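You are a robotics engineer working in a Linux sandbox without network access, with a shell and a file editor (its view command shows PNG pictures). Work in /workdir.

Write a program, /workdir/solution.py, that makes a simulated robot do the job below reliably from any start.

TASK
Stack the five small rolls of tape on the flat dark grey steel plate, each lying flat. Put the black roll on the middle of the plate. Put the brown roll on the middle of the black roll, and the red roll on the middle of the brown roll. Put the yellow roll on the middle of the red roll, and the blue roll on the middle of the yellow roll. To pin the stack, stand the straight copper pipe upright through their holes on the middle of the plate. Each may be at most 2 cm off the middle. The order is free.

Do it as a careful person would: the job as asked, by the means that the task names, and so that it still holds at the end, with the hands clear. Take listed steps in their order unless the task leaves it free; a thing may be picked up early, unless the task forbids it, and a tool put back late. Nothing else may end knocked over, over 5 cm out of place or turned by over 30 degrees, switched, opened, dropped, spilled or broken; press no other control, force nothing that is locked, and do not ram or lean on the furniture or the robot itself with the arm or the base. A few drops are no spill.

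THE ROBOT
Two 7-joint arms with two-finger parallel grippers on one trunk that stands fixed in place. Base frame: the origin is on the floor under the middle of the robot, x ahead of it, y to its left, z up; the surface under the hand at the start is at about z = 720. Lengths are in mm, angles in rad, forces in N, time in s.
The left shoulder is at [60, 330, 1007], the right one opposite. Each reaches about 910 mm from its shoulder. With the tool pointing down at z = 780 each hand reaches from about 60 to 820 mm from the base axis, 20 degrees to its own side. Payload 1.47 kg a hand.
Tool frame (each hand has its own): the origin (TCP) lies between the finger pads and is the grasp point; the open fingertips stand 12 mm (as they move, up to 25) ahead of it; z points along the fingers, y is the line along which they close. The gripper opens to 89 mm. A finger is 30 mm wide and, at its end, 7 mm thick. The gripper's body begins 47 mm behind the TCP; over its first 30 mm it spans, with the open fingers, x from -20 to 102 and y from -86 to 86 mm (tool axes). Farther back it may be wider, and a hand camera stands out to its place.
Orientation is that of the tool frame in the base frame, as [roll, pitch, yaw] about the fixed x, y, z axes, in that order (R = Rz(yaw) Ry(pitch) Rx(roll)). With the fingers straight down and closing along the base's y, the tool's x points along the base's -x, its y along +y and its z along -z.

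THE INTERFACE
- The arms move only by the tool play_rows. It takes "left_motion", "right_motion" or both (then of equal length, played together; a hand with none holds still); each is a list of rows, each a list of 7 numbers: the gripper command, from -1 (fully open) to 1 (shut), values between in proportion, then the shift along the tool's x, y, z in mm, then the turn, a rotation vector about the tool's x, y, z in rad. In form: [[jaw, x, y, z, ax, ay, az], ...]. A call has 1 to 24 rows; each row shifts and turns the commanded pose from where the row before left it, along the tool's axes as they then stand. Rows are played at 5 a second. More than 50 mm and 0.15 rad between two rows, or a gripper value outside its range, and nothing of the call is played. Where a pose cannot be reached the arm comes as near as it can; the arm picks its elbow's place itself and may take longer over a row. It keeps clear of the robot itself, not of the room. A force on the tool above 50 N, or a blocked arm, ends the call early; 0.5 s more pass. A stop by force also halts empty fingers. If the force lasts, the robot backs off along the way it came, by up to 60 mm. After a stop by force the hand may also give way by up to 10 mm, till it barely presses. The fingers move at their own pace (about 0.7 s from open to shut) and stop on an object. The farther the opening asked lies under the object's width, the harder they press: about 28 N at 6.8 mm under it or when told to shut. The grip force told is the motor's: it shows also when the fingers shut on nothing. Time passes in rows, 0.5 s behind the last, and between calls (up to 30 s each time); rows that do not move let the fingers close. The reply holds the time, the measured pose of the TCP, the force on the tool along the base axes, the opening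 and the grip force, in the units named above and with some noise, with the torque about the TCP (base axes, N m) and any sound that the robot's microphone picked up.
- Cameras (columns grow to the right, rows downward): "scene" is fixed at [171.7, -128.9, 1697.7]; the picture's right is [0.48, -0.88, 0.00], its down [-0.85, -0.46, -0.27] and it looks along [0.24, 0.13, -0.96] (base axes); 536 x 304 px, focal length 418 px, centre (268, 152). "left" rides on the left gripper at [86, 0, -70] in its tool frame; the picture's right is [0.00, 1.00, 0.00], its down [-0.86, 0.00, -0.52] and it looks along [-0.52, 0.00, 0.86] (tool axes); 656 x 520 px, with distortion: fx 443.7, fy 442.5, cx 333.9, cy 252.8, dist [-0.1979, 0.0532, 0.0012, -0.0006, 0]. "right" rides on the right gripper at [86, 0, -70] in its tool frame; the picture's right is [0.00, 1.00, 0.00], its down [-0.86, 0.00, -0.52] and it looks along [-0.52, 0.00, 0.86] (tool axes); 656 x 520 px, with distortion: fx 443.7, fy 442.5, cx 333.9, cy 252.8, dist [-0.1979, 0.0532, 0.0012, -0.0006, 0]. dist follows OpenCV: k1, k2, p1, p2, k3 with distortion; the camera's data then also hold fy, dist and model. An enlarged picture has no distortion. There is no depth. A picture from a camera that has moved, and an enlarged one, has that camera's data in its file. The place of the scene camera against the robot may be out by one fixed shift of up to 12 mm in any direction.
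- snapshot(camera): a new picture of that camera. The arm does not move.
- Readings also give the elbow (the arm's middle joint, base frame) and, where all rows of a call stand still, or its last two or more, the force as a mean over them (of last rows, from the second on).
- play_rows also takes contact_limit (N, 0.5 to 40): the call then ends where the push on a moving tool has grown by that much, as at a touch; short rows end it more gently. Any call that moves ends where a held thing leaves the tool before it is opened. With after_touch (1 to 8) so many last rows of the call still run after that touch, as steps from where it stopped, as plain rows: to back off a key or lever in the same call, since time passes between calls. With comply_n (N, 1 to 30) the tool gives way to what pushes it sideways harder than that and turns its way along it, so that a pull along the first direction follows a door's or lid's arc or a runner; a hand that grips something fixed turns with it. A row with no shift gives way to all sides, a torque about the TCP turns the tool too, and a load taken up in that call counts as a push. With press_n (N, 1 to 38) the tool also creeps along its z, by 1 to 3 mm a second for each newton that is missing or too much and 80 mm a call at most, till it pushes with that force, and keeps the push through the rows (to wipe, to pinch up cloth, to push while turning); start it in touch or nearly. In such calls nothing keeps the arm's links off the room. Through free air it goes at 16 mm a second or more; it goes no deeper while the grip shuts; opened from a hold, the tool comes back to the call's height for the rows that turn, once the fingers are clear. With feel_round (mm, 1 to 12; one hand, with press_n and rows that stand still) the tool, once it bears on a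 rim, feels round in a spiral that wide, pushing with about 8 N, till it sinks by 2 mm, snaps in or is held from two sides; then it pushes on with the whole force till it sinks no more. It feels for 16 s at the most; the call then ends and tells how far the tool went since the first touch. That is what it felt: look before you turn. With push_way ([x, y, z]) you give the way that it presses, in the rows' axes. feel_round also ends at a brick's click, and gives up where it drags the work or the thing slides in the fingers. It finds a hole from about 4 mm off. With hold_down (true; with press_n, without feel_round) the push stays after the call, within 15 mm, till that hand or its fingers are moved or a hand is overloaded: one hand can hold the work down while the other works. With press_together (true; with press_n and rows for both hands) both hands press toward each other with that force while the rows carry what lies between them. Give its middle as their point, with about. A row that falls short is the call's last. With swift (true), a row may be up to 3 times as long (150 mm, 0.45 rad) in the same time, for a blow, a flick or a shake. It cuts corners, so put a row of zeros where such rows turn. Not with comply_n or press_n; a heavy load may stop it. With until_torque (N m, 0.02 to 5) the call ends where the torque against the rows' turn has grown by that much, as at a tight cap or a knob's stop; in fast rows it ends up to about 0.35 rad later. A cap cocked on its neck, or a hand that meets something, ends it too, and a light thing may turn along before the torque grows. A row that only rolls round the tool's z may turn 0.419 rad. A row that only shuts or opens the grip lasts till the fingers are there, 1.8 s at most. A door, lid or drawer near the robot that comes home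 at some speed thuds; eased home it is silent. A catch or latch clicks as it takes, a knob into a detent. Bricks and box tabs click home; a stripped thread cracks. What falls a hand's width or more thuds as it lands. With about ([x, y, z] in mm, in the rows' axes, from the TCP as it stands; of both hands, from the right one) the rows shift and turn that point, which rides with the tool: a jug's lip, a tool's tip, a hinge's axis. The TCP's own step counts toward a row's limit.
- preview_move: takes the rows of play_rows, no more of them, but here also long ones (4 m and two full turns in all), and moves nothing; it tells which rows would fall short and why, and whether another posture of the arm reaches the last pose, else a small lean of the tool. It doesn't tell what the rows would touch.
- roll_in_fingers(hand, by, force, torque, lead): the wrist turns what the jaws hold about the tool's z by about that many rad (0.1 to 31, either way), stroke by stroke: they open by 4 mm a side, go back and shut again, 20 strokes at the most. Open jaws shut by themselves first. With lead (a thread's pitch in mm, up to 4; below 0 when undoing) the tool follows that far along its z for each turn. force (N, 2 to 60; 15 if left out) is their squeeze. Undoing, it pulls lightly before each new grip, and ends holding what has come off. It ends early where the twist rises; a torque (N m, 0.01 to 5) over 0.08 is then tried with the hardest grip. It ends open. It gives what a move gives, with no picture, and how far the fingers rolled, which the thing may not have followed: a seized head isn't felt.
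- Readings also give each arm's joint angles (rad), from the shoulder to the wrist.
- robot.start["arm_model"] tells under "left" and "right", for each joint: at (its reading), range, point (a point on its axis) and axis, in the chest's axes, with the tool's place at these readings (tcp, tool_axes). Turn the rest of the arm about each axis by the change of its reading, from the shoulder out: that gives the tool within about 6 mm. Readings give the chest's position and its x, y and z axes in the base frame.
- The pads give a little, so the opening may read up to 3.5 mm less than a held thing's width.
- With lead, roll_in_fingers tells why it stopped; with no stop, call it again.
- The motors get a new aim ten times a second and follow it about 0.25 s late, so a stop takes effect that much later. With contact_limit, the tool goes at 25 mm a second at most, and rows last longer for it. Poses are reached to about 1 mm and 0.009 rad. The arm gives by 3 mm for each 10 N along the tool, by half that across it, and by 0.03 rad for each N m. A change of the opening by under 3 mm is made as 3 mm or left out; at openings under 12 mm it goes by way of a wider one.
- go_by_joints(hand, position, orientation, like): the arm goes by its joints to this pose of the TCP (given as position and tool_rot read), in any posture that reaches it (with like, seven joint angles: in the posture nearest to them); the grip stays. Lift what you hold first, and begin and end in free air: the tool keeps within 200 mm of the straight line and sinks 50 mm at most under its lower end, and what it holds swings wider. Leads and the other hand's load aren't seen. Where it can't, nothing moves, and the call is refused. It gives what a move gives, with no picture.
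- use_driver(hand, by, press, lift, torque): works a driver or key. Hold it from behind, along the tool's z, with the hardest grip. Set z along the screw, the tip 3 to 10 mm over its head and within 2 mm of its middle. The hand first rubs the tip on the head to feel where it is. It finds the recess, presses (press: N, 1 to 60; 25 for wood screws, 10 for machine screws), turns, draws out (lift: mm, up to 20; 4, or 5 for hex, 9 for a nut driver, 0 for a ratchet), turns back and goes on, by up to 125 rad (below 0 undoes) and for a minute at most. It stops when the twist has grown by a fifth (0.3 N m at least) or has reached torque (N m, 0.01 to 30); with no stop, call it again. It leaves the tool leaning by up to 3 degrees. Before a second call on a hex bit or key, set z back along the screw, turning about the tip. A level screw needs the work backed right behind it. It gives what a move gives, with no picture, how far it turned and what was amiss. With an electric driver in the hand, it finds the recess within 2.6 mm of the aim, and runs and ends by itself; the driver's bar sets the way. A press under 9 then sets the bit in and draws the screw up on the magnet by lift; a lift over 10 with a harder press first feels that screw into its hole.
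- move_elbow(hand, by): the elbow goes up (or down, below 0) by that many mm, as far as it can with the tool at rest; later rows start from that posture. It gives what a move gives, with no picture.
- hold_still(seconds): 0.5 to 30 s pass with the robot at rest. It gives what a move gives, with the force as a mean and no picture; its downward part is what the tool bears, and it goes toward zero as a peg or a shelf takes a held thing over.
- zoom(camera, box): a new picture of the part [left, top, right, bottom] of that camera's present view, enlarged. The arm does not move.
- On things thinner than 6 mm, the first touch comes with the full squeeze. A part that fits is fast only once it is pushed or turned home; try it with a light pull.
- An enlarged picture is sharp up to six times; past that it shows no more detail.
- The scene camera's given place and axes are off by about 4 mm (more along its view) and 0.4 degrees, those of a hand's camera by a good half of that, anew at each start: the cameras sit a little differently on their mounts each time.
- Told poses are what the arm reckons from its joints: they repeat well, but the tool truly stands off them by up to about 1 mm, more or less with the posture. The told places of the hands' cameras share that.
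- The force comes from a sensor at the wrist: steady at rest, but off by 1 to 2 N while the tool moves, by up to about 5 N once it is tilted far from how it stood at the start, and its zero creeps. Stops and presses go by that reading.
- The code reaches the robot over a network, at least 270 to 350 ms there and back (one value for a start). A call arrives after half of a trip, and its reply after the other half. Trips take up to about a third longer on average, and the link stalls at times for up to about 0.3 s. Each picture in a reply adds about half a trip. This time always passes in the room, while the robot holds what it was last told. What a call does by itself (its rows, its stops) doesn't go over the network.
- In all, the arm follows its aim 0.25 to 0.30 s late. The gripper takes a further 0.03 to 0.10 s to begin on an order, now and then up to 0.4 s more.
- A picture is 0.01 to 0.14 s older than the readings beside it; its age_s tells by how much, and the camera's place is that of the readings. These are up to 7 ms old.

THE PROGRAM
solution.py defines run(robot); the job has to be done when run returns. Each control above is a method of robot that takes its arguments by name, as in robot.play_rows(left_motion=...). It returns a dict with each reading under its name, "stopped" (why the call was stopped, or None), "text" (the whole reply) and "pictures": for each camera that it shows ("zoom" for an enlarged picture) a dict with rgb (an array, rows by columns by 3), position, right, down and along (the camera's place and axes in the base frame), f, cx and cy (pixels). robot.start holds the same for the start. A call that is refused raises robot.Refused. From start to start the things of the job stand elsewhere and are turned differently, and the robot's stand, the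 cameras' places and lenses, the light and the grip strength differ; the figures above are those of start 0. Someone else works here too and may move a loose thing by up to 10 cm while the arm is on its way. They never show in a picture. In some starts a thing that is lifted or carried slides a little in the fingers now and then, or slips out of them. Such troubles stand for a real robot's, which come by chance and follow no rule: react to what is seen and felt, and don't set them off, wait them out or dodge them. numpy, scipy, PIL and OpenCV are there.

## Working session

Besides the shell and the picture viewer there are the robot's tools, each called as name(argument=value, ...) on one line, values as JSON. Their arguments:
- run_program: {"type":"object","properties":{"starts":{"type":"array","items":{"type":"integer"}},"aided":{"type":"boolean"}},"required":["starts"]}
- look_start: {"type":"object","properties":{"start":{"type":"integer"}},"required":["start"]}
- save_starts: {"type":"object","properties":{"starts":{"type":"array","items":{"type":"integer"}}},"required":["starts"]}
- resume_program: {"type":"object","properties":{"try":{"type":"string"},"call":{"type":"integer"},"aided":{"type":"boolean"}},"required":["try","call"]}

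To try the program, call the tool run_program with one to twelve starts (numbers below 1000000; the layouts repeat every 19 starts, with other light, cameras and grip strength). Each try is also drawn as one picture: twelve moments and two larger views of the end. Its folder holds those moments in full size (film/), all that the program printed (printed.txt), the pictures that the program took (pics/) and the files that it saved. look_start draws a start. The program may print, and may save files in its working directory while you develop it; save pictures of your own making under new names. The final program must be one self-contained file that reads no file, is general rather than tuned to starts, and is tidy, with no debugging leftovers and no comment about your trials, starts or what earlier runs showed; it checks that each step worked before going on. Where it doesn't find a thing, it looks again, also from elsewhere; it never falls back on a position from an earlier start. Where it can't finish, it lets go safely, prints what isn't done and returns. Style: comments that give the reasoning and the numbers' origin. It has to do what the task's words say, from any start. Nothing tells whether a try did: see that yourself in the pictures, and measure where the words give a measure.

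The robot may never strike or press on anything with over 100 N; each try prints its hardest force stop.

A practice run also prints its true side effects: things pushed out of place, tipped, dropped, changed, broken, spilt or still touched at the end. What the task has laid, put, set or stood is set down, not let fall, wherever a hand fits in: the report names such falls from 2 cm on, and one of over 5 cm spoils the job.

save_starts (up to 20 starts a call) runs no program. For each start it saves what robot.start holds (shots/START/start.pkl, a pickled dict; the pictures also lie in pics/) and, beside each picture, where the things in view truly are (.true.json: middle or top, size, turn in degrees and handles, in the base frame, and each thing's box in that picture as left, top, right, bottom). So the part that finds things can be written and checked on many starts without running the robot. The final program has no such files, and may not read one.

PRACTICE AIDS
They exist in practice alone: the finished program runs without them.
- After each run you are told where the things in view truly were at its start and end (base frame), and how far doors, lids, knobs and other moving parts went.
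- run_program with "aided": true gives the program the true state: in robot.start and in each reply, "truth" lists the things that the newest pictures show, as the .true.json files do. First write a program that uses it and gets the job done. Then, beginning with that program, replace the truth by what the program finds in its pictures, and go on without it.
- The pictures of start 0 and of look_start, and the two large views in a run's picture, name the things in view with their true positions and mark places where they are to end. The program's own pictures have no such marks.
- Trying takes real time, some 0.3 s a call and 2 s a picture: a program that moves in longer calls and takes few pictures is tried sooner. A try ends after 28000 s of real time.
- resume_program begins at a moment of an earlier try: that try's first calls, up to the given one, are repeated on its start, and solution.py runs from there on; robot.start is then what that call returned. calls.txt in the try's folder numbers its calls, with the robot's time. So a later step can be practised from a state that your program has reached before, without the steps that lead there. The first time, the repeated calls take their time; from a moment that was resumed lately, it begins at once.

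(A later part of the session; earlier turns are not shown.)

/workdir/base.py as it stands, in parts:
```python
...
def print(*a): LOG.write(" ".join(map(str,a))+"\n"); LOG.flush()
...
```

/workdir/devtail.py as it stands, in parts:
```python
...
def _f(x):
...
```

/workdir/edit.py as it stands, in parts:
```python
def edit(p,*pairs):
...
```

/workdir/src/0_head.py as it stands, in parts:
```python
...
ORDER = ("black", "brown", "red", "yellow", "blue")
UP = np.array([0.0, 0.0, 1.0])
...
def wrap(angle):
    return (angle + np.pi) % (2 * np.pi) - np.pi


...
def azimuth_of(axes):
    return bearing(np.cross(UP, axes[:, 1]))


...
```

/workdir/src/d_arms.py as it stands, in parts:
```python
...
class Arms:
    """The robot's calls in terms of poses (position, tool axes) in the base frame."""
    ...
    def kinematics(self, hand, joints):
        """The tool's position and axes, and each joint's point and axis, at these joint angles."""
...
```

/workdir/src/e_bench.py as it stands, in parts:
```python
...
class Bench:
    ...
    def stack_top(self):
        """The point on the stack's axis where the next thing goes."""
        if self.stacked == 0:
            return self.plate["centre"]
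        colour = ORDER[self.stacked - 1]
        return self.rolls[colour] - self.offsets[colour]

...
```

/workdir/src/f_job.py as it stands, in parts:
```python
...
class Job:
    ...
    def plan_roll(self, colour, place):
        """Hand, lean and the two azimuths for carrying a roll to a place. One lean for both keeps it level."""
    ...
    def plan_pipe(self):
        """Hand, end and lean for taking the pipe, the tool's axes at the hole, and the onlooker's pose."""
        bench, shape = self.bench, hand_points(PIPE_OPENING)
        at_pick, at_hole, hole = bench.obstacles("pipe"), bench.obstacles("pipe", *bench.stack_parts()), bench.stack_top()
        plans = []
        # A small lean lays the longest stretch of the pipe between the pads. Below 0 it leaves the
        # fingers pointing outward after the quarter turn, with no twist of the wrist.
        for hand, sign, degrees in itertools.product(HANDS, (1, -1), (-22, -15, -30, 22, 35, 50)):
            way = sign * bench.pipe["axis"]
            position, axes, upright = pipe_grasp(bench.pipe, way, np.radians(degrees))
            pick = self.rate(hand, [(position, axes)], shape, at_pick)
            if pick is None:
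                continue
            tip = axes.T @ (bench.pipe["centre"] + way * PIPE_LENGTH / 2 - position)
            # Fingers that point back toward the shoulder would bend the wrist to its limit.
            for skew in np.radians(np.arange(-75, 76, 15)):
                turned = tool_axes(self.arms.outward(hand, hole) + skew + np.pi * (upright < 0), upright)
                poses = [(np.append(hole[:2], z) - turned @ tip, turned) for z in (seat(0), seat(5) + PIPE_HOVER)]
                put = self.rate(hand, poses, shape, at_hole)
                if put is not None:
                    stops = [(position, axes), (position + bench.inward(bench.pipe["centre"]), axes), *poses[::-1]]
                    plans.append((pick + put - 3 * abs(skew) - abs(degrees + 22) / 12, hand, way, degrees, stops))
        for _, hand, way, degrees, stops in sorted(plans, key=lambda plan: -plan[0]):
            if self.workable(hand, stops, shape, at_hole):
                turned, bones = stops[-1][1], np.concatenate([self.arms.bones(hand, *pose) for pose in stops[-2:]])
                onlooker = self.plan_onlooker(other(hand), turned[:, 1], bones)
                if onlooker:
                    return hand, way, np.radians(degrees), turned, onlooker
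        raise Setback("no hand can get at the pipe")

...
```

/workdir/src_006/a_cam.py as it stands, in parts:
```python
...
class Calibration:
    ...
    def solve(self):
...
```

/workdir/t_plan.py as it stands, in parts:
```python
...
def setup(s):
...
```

```bash
cd /workdir && cat src/c_find.py
```

```text
# -------------------------------------------------------------------------------- finding the things

def log_colours(colours):
    return np.log(np.asarray(colours, np.float32) + 6)


def chroma(colours):
    """log(red / green) and log(blue / green): the same in light and shade."""
    logs = log_colours(colours)
    return np.stack([logs[..., 0] - logs[..., 1], logs[..., 2] - logs[..., 1]], -1)


def moved(image, offset):
    """The image read at each cell plus an offset (rows, columns)."""
    move = np.float32([[1, 0, -offset[1]], [0, 1, -offset[0]]])
    return cv2.warpAffine(image, move, image.shape[1::-1], flags=cv2.INTER_NEAREST)


def top_view(view, z, middle, half, step):
    """The picture redrawn to scale on the level plane at z: colours, validity and each cell's place."""
    offsets = np.arange(-half, half + step / 2, step)
    places = np.stack(np.meshgrid(middle[0] + offsets, middle[1] + offsets, [z], indexing="ij"), -1)[:, :, 0]
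    colours, valid = view.sample(view.project(places))
    return colours, valid, places


def footprint(view, z):
    """Where the view's axis meets the plane at z."""
    return view.position + view.axes[:, 2] * (z - view.position[2]) / min(view.axes[2, 2], -0.3)


def peaks(score, floor, spacing, most):
    i, j = np.nonzero((score > floor) & (score == ndimage.maximum_filter(score, spacing)))
    return [(i[k], j[k]) for k in np.argsort(-score[i, j])[:most]]


def steepest(rise, positions):
    """Sub-step place and size of the highest value in each row."""
    index = np.clip(rise.argmax(1), 1, rise.shape[1] - 2)
    before, at, after = (rise[np.arange(len(rise)), index + d] for d in (-1, 0, 1))
    shift = np.clip(0.5 * (before - after) / np.minimum(before + after - 2 * at, -1e-9), -1, 1)
    return np.interp(index + shift, np.arange(len(positions)), positions), at


def core_edge(view, centre, axis, reach):
    """Pixels along the outer edge of a roll's white core, searched within reach (mm) of the guess."""
    pixel = np.linalg.norm(centre - view.position) / view.focal[0]
    radii = CORE_RADIUS + np.arange(-reach - 1.5, reach + 1.6, 0.15)
    pixels = view.project(circle_points(centre, axis, radii, 72))
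    colours, valid = view.sample(pixels)
    # The core is the only part that is bright in all three channels, whatever the tape's colour.
    white = colours.min(2)
    fall = -ndimage.gaussian_filter1d(white, max(0.3, 0.5 * pixel) / 0.15, axis=1, order=1, mode="nearest")
    radius, strength = steepest(fall[:, 10:-10], radii[10:-10])
    good = valid.all(1) & (strength > max(0.3 * np.percentile(strength, 70), 0.3))
    spokes = circle_points(np.zeros(3), axis, [1.0], 72)[:, 0]
    return view.project(centre + spokes * radius[:, None])[good]


def ring_radii(view, rays, centre, axis):
    """How far from the ring's axis each ray meets the ring's plane."""
    rays = rays @ view.axes.T
    hits = view.position + rays * (((centre - view.position) @ axis) / (rays @ axis))[:, None]
    return np.linalg.norm(hits - centre, axis=1)


def fit_ring(view, centre, axis=UP, reach=4.0, free=False):
    """Fit a roll's upper face near a guess: in the guess's plane, or with free height and tilt.

    Returns None unless much of the core's edge is seen on one circle, with plain tape round it."""
    centre, axis = np.array(centre, float), unit(axis)
    pixel = np.linalg.norm(centre - view.position) / view.focal[0]
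    true_radius = CORE_RADIUS + view.bloom * pixel
    for window in (reach, min(reach, 2.5), 1.5):
        edge = core_edge(view, centre, axis, window)
        if len(edge) < 24:
            return None
        rays = view.local_rays(edge)
        first, second = across(axis)

        def shape(x):
            middle = centre + x[0] * first + x[1] * second
            if free:
                return middle + x[2] * axis, unit(axis + (x[3] * first + x[4] * second) / CORE_RADIUS), true_radius
            return middle, axis, true_radius + x[2]

        def misfit(x):
            middle, normal, radius = shape(x)
            return np.append(ring_radii(view, rays, middle, normal) - radius, 0.02 * x[2:])

        fit = least_squares(misfit, np.zeros(5 if free else 3), loss="cauchy", f_scale=window / 6)
        centre, axis, radius = shape(fit.x)
    support = np.sum(np.abs(fit.fun[:len(rays)]) < 0.25 + 0.4 * pixel) / 72
    radii = np.array([CORE_RADIUS - 0.9, 21, 23, 25]) * radius / true_radius
    colours, valid = view.sample(view.project(circle_points(centre, axis, radii, 72)))
    colours = colours[valid.all(1)]
    if support < 0.4 or len(colours) < 24:
        return None
    core, tape = np.median(colours[:, 0], 0), np.median(colours[:, 1:], (0, 1))
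    mottle = np.median(np.abs(chroma(colours[:, 1:]) - chroma(tape)).mean(2))
    colour = min(HUES, key=lambda name: np.linalg.norm(chroma(tape) - HUES[name]))
    # Brass fittings show a bright rim too, but a yellow one; white things have no darker tape round it.
    white_core = chroma(core)[1] > (-0.6 if colour == "yellow" else -0.4)
    darker = (log_colours(core) - log_colours(tape)).max() > (0.65 if colour == "black" else 0.4)
    if mottle > 0.16 or not white_core or not darker or np.linalg.norm(chroma(tape) - HUES[colour]) > 0.7:
        return None
    return dict(view=view, centre=centre, axis=axis, radius=radius, excess=radius - true_radius,
                support=support, colour=colour)


def find_rings(view, z, middle=None, half=330.0):
    """Rolls lying flat with their upper face near height z, anywhere in the view or near middle."""
    step = 1.25
    colours, valid, places = top_view(view, z, footprint(view, z) if middle is None else middle, half, step)
    white = np.log(cv2.GaussianBlur(colours, (0, 0), 0.7).min(2) + 10)
    bright = cv2.dilate(white, np.ones((3, 3), np.uint8))
    # Count the directions in which a white core lies just inside darker tape.
    votes = np.zeros(white.shape, np.float32)
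    for angle in np.arange(24) * np.pi / 12:
        way = heading(angle) / step
        tape = np.maximum(moved(white, 21.5 * way), moved(white, 25 * way))
        contrast = np.clip((moved(bright, (CORE_RADIUS - 1) * way) - tape) / 0.4, -0.5, 1)
        votes += contrast * moved(valid.astype(np.float32), 25 * way) / 24
    rings = [fit_ring(view, places[peak]) for peak in peaks(cv2.GaussianBlur(votes, (0, 0), 1), 0.42, 21, 14)]
    return [ring for ring in rings if ring and abs(ring["excess"]) < 1.8]


def triangulate(rings):
    """The point where the lines of sight to these rings come nearest to each other."""
    eyes = np.array([ring["view"].position for ring in rings])
    ways = np.array([unit(ring["centre"] - ring["view"].position) for ring in rings])
    square = np.eye(3) - ways[:, :, None] * ways[:, None, :]
    return np.linalg.solve(square.sum(0), np.einsum("nij,nj->i", square, eyes))


def rings_in_stereo(views, heights):
    """Rolls that at least two views of one station agree on in place, colour and size."""
    found = []
    for z in heights:
        rings = [ring for view in views for ring in find_rings(view, z)]
        while rings:
            first = rings[0]
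            same = [ring["colour"] == first["colour"] and apart(ring["centre"], first["centre"]) < 12 for ring in rings]
            group = list({id(ring["view"]): ring for ring in itertools.compress(rings, same)}.values())
            rings = [ring for ring, taken in zip(rings, same) if not taken]
            # Folds of a rag and the foot of a bottle can pass for half a ring, but not for most of one.
            if len(group) < 2 or max(ring["support"] for ring in group) < 0.7:
                continue
            centre = triangulate(group)
            eye = group[0]["view"].position[2]
            radius = np.mean([ring["radius"] for ring in group]) * (eye - centre[2]) / (eye - z)
            if (abs(centre[2] - z) < 35 and abs(radius - CORE_RADIUS - 0.3) < 0.9
                    and all(apart(centre, other["centre"]) > 12 for other in found)):
                found.append(dict(centre=centre, colour=first["colour"], rings=group))
    return found


def strongest_cluster(finds, radius, weight):
    """The finds that lie together where they weigh most."""
    groups = [[other for other in finds if apart(other["centre"], find["centre"]) < radius] for find in finds]
    return max(groups, key=lambda group: sum(map(weight, group)), default=[])


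def plate_holes(turn):
    axes = np.array([heading(turn), heading(turn + np.pi / 2)])
    return (np.array([(1, 1), (1, -1), (-1, -1), (-1, 1)]) * PLATE_HOLES) @ axes


def dark_dots(colours, valid, step):
    """0 to 1: how much darker each cell is than everything just outside a screw hole's size."""
    grey = log_colours(cv2.GaussianBlur(colours, (0, 0), 1.5 / step)).mean(2)
    around = np.min([moved(grey, 7.5 / step * heading(angle)) for angle in np.arange(8) * np.pi / 4], 0)
    return (np.clip((around - grey) / 0.45, 0, 1) * valid).astype(np.float32), grey


def find_plate(view, middle=None, half=300.0):
    """The plate, known by a dark screw hole in each corner of a grey face: middle, turn and score."""
    step = 1.5
    z = TABLE + PLATE_HEIGHT
    colours, valid, places = top_view(view, z, footprint(view, z) if middle is None else middle, half, step)
    dots, grey = dark_dots(colours, valid, step)
    # The widened dots forgive the steps in the turn; the sharp ones still mark the best place.
    dots = 0.75 * cv2.dilate(dots, np.ones((3, 3), np.uint8)) + 0.25 * cv2.GaussianBlur(dots, (0, 0), 1)
    tint = chroma(cv2.GaussianBlur(colours, (0, 0), 2.0))
    steel = np.clip((0.5 - np.abs(tint[..., 0] - tint[..., 1])) / 0.2, 0, 1) * valid
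    best = None
    for turn in np.radians(np.arange(0, 180, 2.0)):
        holes = plate_holes(turn)
        score = sum(moved(dots, hole / step) for hole in holes)
        peak = np.unravel_index(score.argmax(), score.shape)
        if score[peak] <= (best["score"] if best else 2.3):
            continue
        # Print and the gaps in a coil of cable make dark dots too, but not on one even, grey face.
        border = np.linspace(holes, np.roll(holes, 1, 0), 7)[1:-1].reshape(-1, 3)
        i, j = np.clip(np.round(peak + border[:, :2] / step).astype(int), 0, len(grey) - 1).T
        if steel[i, j].mean() > 0.5 and np.median(np.abs(grey[i, j] - np.median(grey[i, j]))) < 0.2:
            best = dict(centre=places[peak], turn=turn, score=float(score[peak]))
    return best


def plate_in_place(view, plate):
    """Whether two or more of the plate's holes show where they were; a near view can't hold all four."""
    colours, valid, places = top_view(view, plate["centre"][2], plate["centre"], 100, 1.5)
    dots = dark_dots(colours, valid, 1.5)[0]
    return sum(dots[np.linalg.norm(places - plate["centre"] - hole, axis=2) < 5].max() > 0.6
               for hole in plate_holes(plate["turn"])) >= 2


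def copper_likeness(colours):
    """0 for wood, steel, brass and red things, up to 1 for copper, whose red is about twice its green."""
    red, blue = np.moveaxis(chroma(colours), -1, 0)
    return (np.clip((red - 0.3) / 0.2, 0, 1) * np.clip((1.15 - red) / 0.2, 0, 1)
            * np.clip((-blue - 0.25) / 0.2, 0, 1) * np.clip((blue + 0.5 + 1.2 * red) / 0.2, 0, 1)).astype(np.float32)


def pipe_candidates(view, middle=None, half=330.0):
    """Lying pipes: copper-coloured bars of the pipe's size with something else all round them."""
    step = 2.0
    z = TABLE + PIPE_RADIUS
    colours, valid, places = top_view(view, z, footprint(view, z) if middle is None else middle, half, step)
    colours = cv2.GaussianBlur(colours, (0, 0), 0.7)
    tint = chroma(colours)
    # Warm light on the wood must not pass for copper, so the bar is judged against its surroundings.
    warmth = np.clip(tint[..., 0] - tint[..., 1], 0, 1.3) * valid
    copper = copper_likeness(colours) * valid
    a, b = np.mgrid[-40:41, -40:41] * step
    scores, turns = [], np.radians(np.arange(0, 180, 6.0))
    for turn in turns:
        along, aside = a * np.cos(turn) + b * np.sin(turn), b * np.cos(turn) - a * np.sin(turn)

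        def mean(image, where):
            return cv2.filter2D(image.astype(np.float32), -1, (where / where.sum()).astype(np.float32),
                                borderType=cv2.BORDER_CONSTANT)

        thirds = [(np.abs(along - at) < 17) & (np.abs(aside) < 9) for at in (-39, 0, 39)]
        flanks = [(np.abs(along) < 55) & (np.abs(aside - at) < 4) for at in (-19, 19)]
        contrast = np.min([mean(warmth, part) for part in thirds], 0) - np.max([mean(warmth, f) for f in flanks], 0)
        scores.append(np.minimum(contrast, mean(copper, thirds[0] | thirds[1] | thirds[2])))
    best, which = np.max(scores, 0), np.argmax(scores, 0)
    return [dict(centre=places[peak], axis=heading(turns[which[peak]]), score=float(best[peak]))
            for peak in peaks(best, 0.15, 31, 3)]


def pipe_picture(view, centre, axis, along, aside):
    """The picture redrawn on the plane that holds the pipe's axis and faces the camera."""
    side = unit(np.cross(axis, centre - view.position))
    points = centre + along[:, None, None] * axis + aside[None, :, None] * side
    colours, valid = view.sample(view.project(points))
    # Hue counts more than brightness: shine runs along the pipe in streaks that mimic its edges.
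    features = np.dstack([chroma(colours), 0.25 * log_colours(colours).mean(2)])
    return features, copper_likeness(colours) * valid, valid, side


def fit_pipe_sides(view, centre, axis, span=(-55.0, 55.0), reach=8.0):
    """Shift and turn a guessed pipe, across this view, onto its two outlines: centre and axis, or None.

    Only the part of the pipe within span (mm from its middle) is looked at."""
    step = 0.25
    along = np.arange(span[0], span[1], 1.5)
    aside = np.arange(-reach - 17, reach + 17, step)
    features, copper, valid, side = pipe_picture(view, centre, axis, along, aside)
    pixel = np.linalg.norm(centre - view.position) / view.focal[0]
    rise = ndimage.gaussian_filter1d(features, max(0.5, 0.8 * pixel) / step, axis=1, order=1) / step
    warmer = rise[..., 0] - rise[..., 1]  # the hue gets warmer on entering the pipe
    # The square root lets a long faint outline outweigh a short strong edge behind the pipe.
    edges = [np.sqrt(np.maximum(np.linalg.norm(rise, axis=2) + 0.5 * sign * warmer, 0)) * valid for sign in (1, -1)]
    edges = [ndimage.gaussian_filter1d(edge, 0.4 / step, axis=1) for edge in edges]
    filled = ndimage.uniform_filter1d(copper, int(18 / step), axis=1)
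    shifts = np.arange(-reach, reach + step, max(step, reach / 32))
    share = (along - span[0]) / (span[1] - span[0])
    lines = shifts[:, None, None] * (1 - share) + shifts[None, :, None] * share

    def on_lines(image, offset):
        return image[np.arange(len(along)), np.round((lines + offset - aside[0]) / step).astype(int)].mean(2)

    inside = on_lines(filled, 0)
    # The soldered sleeve round the pipe's middle is about 1 mm thicker all round.
    outline = np.max([np.sqrt(on_lines(edges[0], -half) * on_lines(edges[1], half))
                      for half in PIPE_RADIUS + np.array([-0.3, 0.1, 0.5, 0.9])], 0)
    i, j = np.unravel_index((outline * (0.5 + inside)).argmax(), inside.shape)
    if inside[i, j] < 0.3 or outline[i, j] < 1.25 * np.median(edges[0][valid]):
        return None
    first, last = centre + span[0] * axis + shifts[i] * side, centre + span[1] * axis + shifts[j] * side
    axis = unit(last - first)
    return first - span[0] * axis, axis


def fit_pipe_end(view, centre, axis, reach=15.0):
    """How far along the axis the pipe's end (the one that the axis points to) lies from the guess."""
    step = 0.25
    along = PIPE_LENGTH / 2 + np.arange(-reach - 4, reach + 4, step)
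    ray = unit(centre + axis * PIPE_LENGTH / 2 - view.position)
    slant = (ray @ axis) / np.linalg.norm(np.cross(ray, axis))
    profile = []
    for aside in np.linspace(-8, 8, 9):
        # The rim's nearer half shows as an arc that bulges or dips with the slant of the view.
        bulge = np.sqrt(PIPE_RADIUS ** 2 - aside ** 2) * slant
        features, _, valid, _ = pipe_picture(view, centre, axis, along + bulge, np.array([aside]))
        rise = ndimage.gaussian_filter1d(features[:, 0], 0.7 / step, axis=0, order=1) / step
        profile.append(np.sqrt(np.maximum(np.linalg.norm(rise, axis=1) - 0.5 * (rise[:, 0] - rise[:, 1]), 0))
                       * valid[:, 0])
    profile = np.mean(profile, 0)[16:-16]
    (place,), (strength,) = steepest(profile[None], along[16:-16])
    return place - PIPE_LENGTH / 2 if strength > 1.6 * np.median(profile) + 0.02 else None


def meet_plane(view, centre, axis, point, normal):
    """Slide a fitted pipe along the lines of sight onto a plane that it is known to lie in."""
    ends = []
    for sign in (-1, 1):
        ray = centre + sign * axis * PIPE_LENGTH / 2 - view.position
        ends.append(view.position + ray * ((point - view.position) @ normal) / (ray @ normal))
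    return (ends[0] + ends[1]) / 2, unit(ends[1] - ends[0])


def fit_lying_pipe(view, centre, axis):
    """Refine a pipe on the bench; it counts only with both outlines and two ends a pipe's length apart."""
    for reach in (10.0, 3.0):
        sides = fit_pipe_sides(view, centre, axis, reach=reach)
        if sides is None:
            return None
        centre, axis = meet_plane(view, *sides, centre, UP)
        ahead, behind = (fit_pipe_end(view, centre, sign * axis, reach=reach * 1.5 + 3) for sign in (1, -1))
        if ahead is None or behind is None or abs(ahead + behind) > 7:
            return None
        centre = centre + axis * (ahead - behind) / 2
    return dict(centre=centre, axis=axis)


def find_pipes(view, middle=None, half=330.0):
    fits = [fit_lying_pipe(view, found["centre"], found["axis"]) for found in pipe_candidates(view, middle, half)]
    return [fit for fit in fits if fit]


def pipe_stands_out(view, top):
    """Whether copper shows just over a full stack's hole, in a view from the side.

    The hand's shadow dulls it, so any warm hue counts: all else there is blue tape or white core."""
    front = unit(level(view.position - top))
    aside, up = np.meshgrid(np.arange(-9, 10, 2.0), np.arange(6, 25, 3.0))
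    points = top + 10 * front + aside[..., None] * np.cross(UP, front) + up[..., None] * UP
    colours, valid = view.sample(view.project(points))
    red, blue = np.moveaxis(chroma(colours), -1, 0)
    return bool(np.mean((red > 0.25) & (blue < -0.05) & valid) > 0.5)
```

```bash
cd /workdir && cat edit.py && python3 - <<'EOF'
from edit import edit
edit('src/f_job.py',
("""                    plans.append((pick + put - 3 * abs(skew) - abs(degrees + 22) / 12, hand, way, degrees, stops))
""","""                    # The quarter turn is easiest with little twist of the wrist on top of it.
                    twist = abs(wrap(azimuth_of(turned) - azimuth_of(axes)))
                    score = pick + put - abs(skew) - 4 * twist - abs(degrees + 22) / 12
                    plans.append((score, hand, way, degrees, stops))
"""))
EOF
cat > t_ease.py <<'EOF'
exec(open('t_plan.py').read().split("if __name__")[0])
def ease(self,hand,path):
    joints=self.HOME; low,high=np.transpose(self.model[hand]["range"]); room=9; sig=9; jump=0
    for goal, goal_axes in path:
        j0=joints
        for _ in range(2):
            position, axes, points, hinges = self.kinematics(hand, joints)
            error = np.append((goal - position) / 1000, Rot.from_matrix(goal_axes @ axes.T).as_rotvec())
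            jacobian = np.vstack([np.cross(hinges, position - points).T / 1000, hinges.T])
            joints = joints + jacobian.T @ np.linalg.solve(jacobian @ jacobian.T + 1e-5 * np.eye(6), error)
        r=np.minimum(joints-low,high-joints); r[3]=9; room=min(room,r.min()); sig=min(sig,np.linalg.svd(jacobian,compute_uv=False)[-1]); jump=max(jump,np.abs(joints-j0).max())
    return room,sig,jump
ft=Arms.foretell; LAST=[]
def foretell(self,hand,path):
    LAST.append(ease(self,hand,path)); return ft(self,hand,path)
Arms.foretell=foretell
for s in map(int,sys.argv[1:]):
    job,b=setup(s); out=[]
    for c in ORDER:
        job.n=[]
        try:
            h,lean,a,a2=job.plan_roll(c,b.stack_top())
            out.append('%s%s %.1f/%.3f/%.2f%s'%(h[0],np.degrees([lean,a,a2]).round().astype(int).tolist(),*LAST[-1],'' if job.n==[1] else ' T%d'%len(job.n)))
        except Setback as e: out.append('FAIL')
        b.rolls[c]=b.stack_top()+18.2*UP; b.offsets[c]=np.zeros(3); b.stacked+=1
    job.n=[]; LAST.clear()
    try: p=_f(job.plan_pipe())
    except Setback as e: p='FAIL'
    print(s,' | '.join(out),'\n    ',p,''.join(map(str,job.n)),np.round(LAST[-2:],3).tolist(),flush=True)
EOF
(python3 t_ease.py 0 1 2 3 4 5 6 7 8 9 > /tmp/e1.txt 2>&1 &  python3 t_ease.py 10 11 12 13 14 15 16 17 18 > /tmp/e2.txt 2>&1; wait); cat /tmp/e1.txt /tmp/e2.txt
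```

```text
def edit(p,*pairs):
    s=open(p).read()
    for a,b in pairs:
        if isinstance(a,tuple):
            i=s.index(a[0]); j=s.index(a[1],i) if a[1] else len(s); s=s[:i]+b+s[j:]
        else:
            assert s.count(a)==1,(p,a,s.count(a)); s=s.replace(a,b)
    open(p,'w').write(s)
0 r[20, -84, 24] 0.6/0.026/0.61 | r[20, 55, 24] 1.2/0.115/0.15 | r[20, 4, 24] 1.2/0.027/0.55 | l[10, -50, -38] 1.2/0.054/0.27 T2 | r[10, 16, 24] 1.3/0.028/0.20 
     (left, [1.0, 0.0, 0.0], -0.26, az-98/lean75, ([437.1, -67.5, 1019.8], az-8/lean69)) 11 [[0.678, 0.063, 0.289], [0.913, 0.125, 0.211]]
1 r[20, 4, 28] 1.3/0.006/0.85 | r[20, 41, 28] 1.1/0.111/0.17 | r[20, 14, 28] 1.3/0.113/0.19 | r[20, 42, 28] 1.3/0.096/0.14 | r[20, 22, 28] 1.3/0.039/0.20 
     (right, [1.0, 0.0, 0.0], -0.38, az88/lean68, ([476.7, -1.1, 995.7], az-2/lean77)) 11 [[0.819, 0.11, 0.242], [0.8, 0.106, 0.241]]
2 r[10, 5, -14] 1.2/0.060/0.20 T2 | l[20, -17, -32] 1.2/0.132/0.16 | l[20, -43, -32] 1.0/0.112/0.17 | l[20, -44, -32] 1.0/0.034/0.56 | r[20, 23, 26] 1.3/0.072/0.14 
     (right, [1.0, 0.0, 0.0], -0.38, az86/lean68, ([483.2, -26.2, 995.7], az-4/lean77)) 11 [[0.797, 0.116, 0.243], [0.816, 0.106, 0.228]]
3 r[10, -3, -8] 1.3/0.052/0.17 T2 | l[20, -26, -34] 1.1/0.111/0.19 | r[20, 18, 22] 1.3/0.014/0.24 | l[20, -23, -34] 1.2/0.110/0.19 | r[20, 20, 22] 1.3/0.046/0.18 
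     (left, [1.0, 0.0, 0.0], -0.38, az-64/lean68, ([507.6, -165.6, 995.7], az26/lean77)) 11 [[0.456, 0.048, 0.386], [0.514, 0.077, 0.273]]
4 r[20, 1, 2] 0.4/0.005/1.57 | l[20, 7, -35] 1.1/0.084/0.19 | r[20, -12, 22] 1.2/0.063/0.28 | r[20, 43, 22] 1.3/0.095/0.13 | r[20, 23, 22] 1.3/0.012/0.28 
     (left, [1.0, 0.0, 0.0], -0.38, az-80/lean68, ([472.3, -117.0, 995.7], az10/lean77)) 11 [[0.735, 0.071, 0.288], [0.825, 0.064, 0.414]]
5 r[20, 2, 30] 1.2/0.003/0.44 | l[20, 77, -29] 0.6/0.069/0.34 | r[20, 4, 30] 1.2/0.054/0.29 | l[20, 10, -29] 1.2/0.023/0.72 | r[20, 23, 30] 1.3/0.032/0.15 
     (right, [1.0, 0.0, 0.0], -0.38, az90/lean68, ([463.7, 5.7, 995.7], az-0/lean77)) 11 [[0.805, 0.112, 0.227], [0.78, 0.109, 0.231]]
6 r[20, 20, 27] 1.3/0.062/0.13 | l[20, -14, -33] 1.3/0.137/0.17 | r[20, -71, 27] 0.6/0.068/0.34 | l[20, -24, -33] 1.3/0.097/0.14 | r[20, 35, 27] 1.2/0.014/0.89 
     (right, [1.0, 0.0, 0.0], -0.38, az102/lean68, ([452.4, -81.3, 995.7], az12/lean77)) 11 [[0.817, 0.114, 0.207], [0.7, 0.127, 0.199]]
7 r[0, 10, 29] 1.3/0.130/0.17 | r[20, 37, 29] 1.0/0.104/0.17 | l[30, -50, -33] 1.0/0.045/0.39 | r[20, 90, 29] 1.2/0.104/0.17 | r[20, 28, 29] 1.2/0.002/0.38 
     (right, [1.0, 0.0, 0.0], -0.38, az89/lean68, ([428.7, -25.6, 995.7], az-1/lean77)) 11 [[0.696, 0.122, 0.249], [0.739, 0.116, 0.203]]
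8 r[20, -79, 37] 0.6/0.019/0.65 | l[20, -14, -28] 1.3/0.118/0.12 | r[20, -38, 37] 0.6/0.047/0.44 | r[20, 56, 37] 1.1/0.116/0.16 | r[20, 22, 37] 1.1/0.017/0.42 
     (right, [1.0, 0.0, 0.0], -0.38, az97/lean68, ([418.8, 37.9, 1030.3], az-173/lean-23)) 11 [[0.735, 0.12, 0.219], [1.044, 0.182, 0.105]]
9 r[10, 0, -16] 1.2/0.048/0.18 | l[20, -21, -33] 1.2/0.128/0.17 | r[0, -116, -6] 1.0/0.085/0.25 | l[20, 89, -33] 0.6/0.080/0.28 | r[20, 14, 24] 1.2/0.019/0.16 
     (left, [1.0, 0.0, 0.0], -0.38, az-78/lean68, ([481.5, -99.0, 995.7], az12/lean77)) 11 [[0.728, 0.071, 0.287], [0.807, 0.06, 0.428]]
10 r[20, -8, 22] 1.3/0.005/0.20 | l[10, 14, -32] 0.9/0.057/0.33 | r[20, -26, 22] 1.2/0.053/0.40 | r[20, 41, 22] 1.3/0.101/0.14 | r[20, 15, 22] 1.3/0.031/0.15 
     (left, [1.0, 0.0, 0.0], -0.38, az-77/lean68, ([516.0, -111.5, 995.7], az13/lean77)) 11 [[0.796, 0.089, 0.273], [0.692, 0.012, 1.389]]
11 r[10, 9, 28] 1.2/0.050/0.18 | l[20, -43, -29] 1.2/0.103/0.17 | r[20, 12, 28] 1.3/0.069/0.14 | r[20, 48, 28] 1.3/0.087/0.15 | r[20, 33, 28] 1.2/0.088/0.15 
     (right, [1.0, 0.0, 0.0], -0.38, az88/lean68, ([486.8, -2.1, 995.7], az-2/lean77)) 11 [[0.825, 0.12, 0.254], [0.816, 0.104, 0.247]]
12 r[20, -69, 32] 0.6/0.014/0.65 | r[20, 65, 32] 1.1/0.114/0.18 | r[20, 16, 32] 1.3/0.040/0.14 | l[20, -12, -31] 1.2/0.039/0.33 | l[20, -62, -31] 1.2/0.048/0.28 
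     (right, [1.0, 0.0, 0.0], -0.38, az92/lean68, ([421.7, -0.3, 995.7], az2/lean77)) 11 [[0.725, 0.122, 0.231], [0.722, 0.116, 0.214]]
13 r[10, -1, 4] 1.3/0.038/0.18 | l[10, 7, -35] 1.1/0.102/0.21 | r[20, -38, 24] 0.5/0.040/0.45 | l[20, 9, -35] 1.1/0.031/0.85 | r[20, 13, 24] 1.2/0.015/0.23 
     (left, [1.0, 0.0, 0.0], -0.38, az-95/lean68, ([463.3, -60.0, 995.7], az-5/lean77)) 11 [[0.861, 0.071, 0.27], [0.771, 0.106, 0.274]]
14 l[20, -65, -36] 1.2/0.063/0.27 | l[20, 13, -36] 1.2/0.037/0.47 | r[20, 19, 29] 1.3/0.046/0.17 | l[20, -22, -36] 1.3/0.044/0.16 | l[20, -63, -36] 1.2/0.052/0.25 
     (right, [1.0, 0.0, 0.0], -0.38, az89/lean68, ([417.6, -41.4, 1019.8], az-1/lean69)) 11 [[0.626, 0.119, 0.25], [0.938, 0.128, 0.171]]
15 r[20, 54, 22] 0.5/0.029/0.53 | r[20, 34, 22] 1.1/0.124/0.16 | r[20, 15, 22] 1.3/0.091/0.14 | l[20, 76, -33] 0.6/0.070/0.31 | r[20, 7, 22] 1.2/0.019/0.90 
     (left, [1.0, 0.0, 0.0], -0.38, az-78/lean68, ([515.8, -114.7, 995.7], az12/lean77)) 11 [[0.798, 0.072, 0.269], [0.689, 0.01, 1.598]]
16 r[20, 6, 24] 1.2/0.010/0.24 | l[20, -40, -30] 1.1/0.070/0.27 | r[20, 11, 24] 1.3/0.129/0.15 | l[20, -21, -30] 1.2/0.109/0.19 | r[20, 39, 24] 1.1/0.062/0.25 
     (right, [1.0, 0.0, 0.0], -0.38, az84/lean68, ([520.6, -23.6, 995.7], az-6/lean77)) 11 [[0.866, 0.084, 0.237], [0.869, 0.098, 0.25]]
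17 r[20, 3, 25] 1.2/0.035/0.15 | l[20, -14, -30] 1.1/0.114/0.19 | r[20, -9, 25] 1.2/0.070/0.26 | r[20, 46, 25] 1.3/0.094/0.15 | r[20, 43, 25] 1.1/0.041/0.35 
     (right, [1.0, 0.0, 0.0], -0.38, az85/lean68, ([515.5, -22.6, 995.7], az-5/lean77)) 11 [[0.859, 0.086, 0.237], [0.862, 0.099, 0.247]]
18 l[20, -61, -30] 1.1/0.068/0.20 T2 | r[20, 66, 27] 1.1/0.126/0.17 | r[20, 17, 27] 1.3/0.081/0.14 | l[20, -57, -30] 0.4/0.031/0.40 | r[20, 27, 27] 1.1/0.012/0.50 
     (right, [1.0, 0.0, 0.0], -0.38, az87/lean68, ([485.0, -15.4, 995.7], az-3/lean77)) 11 [[0.816, 0.112, 0.242], [0.815, 0.104, 0.249]]
```

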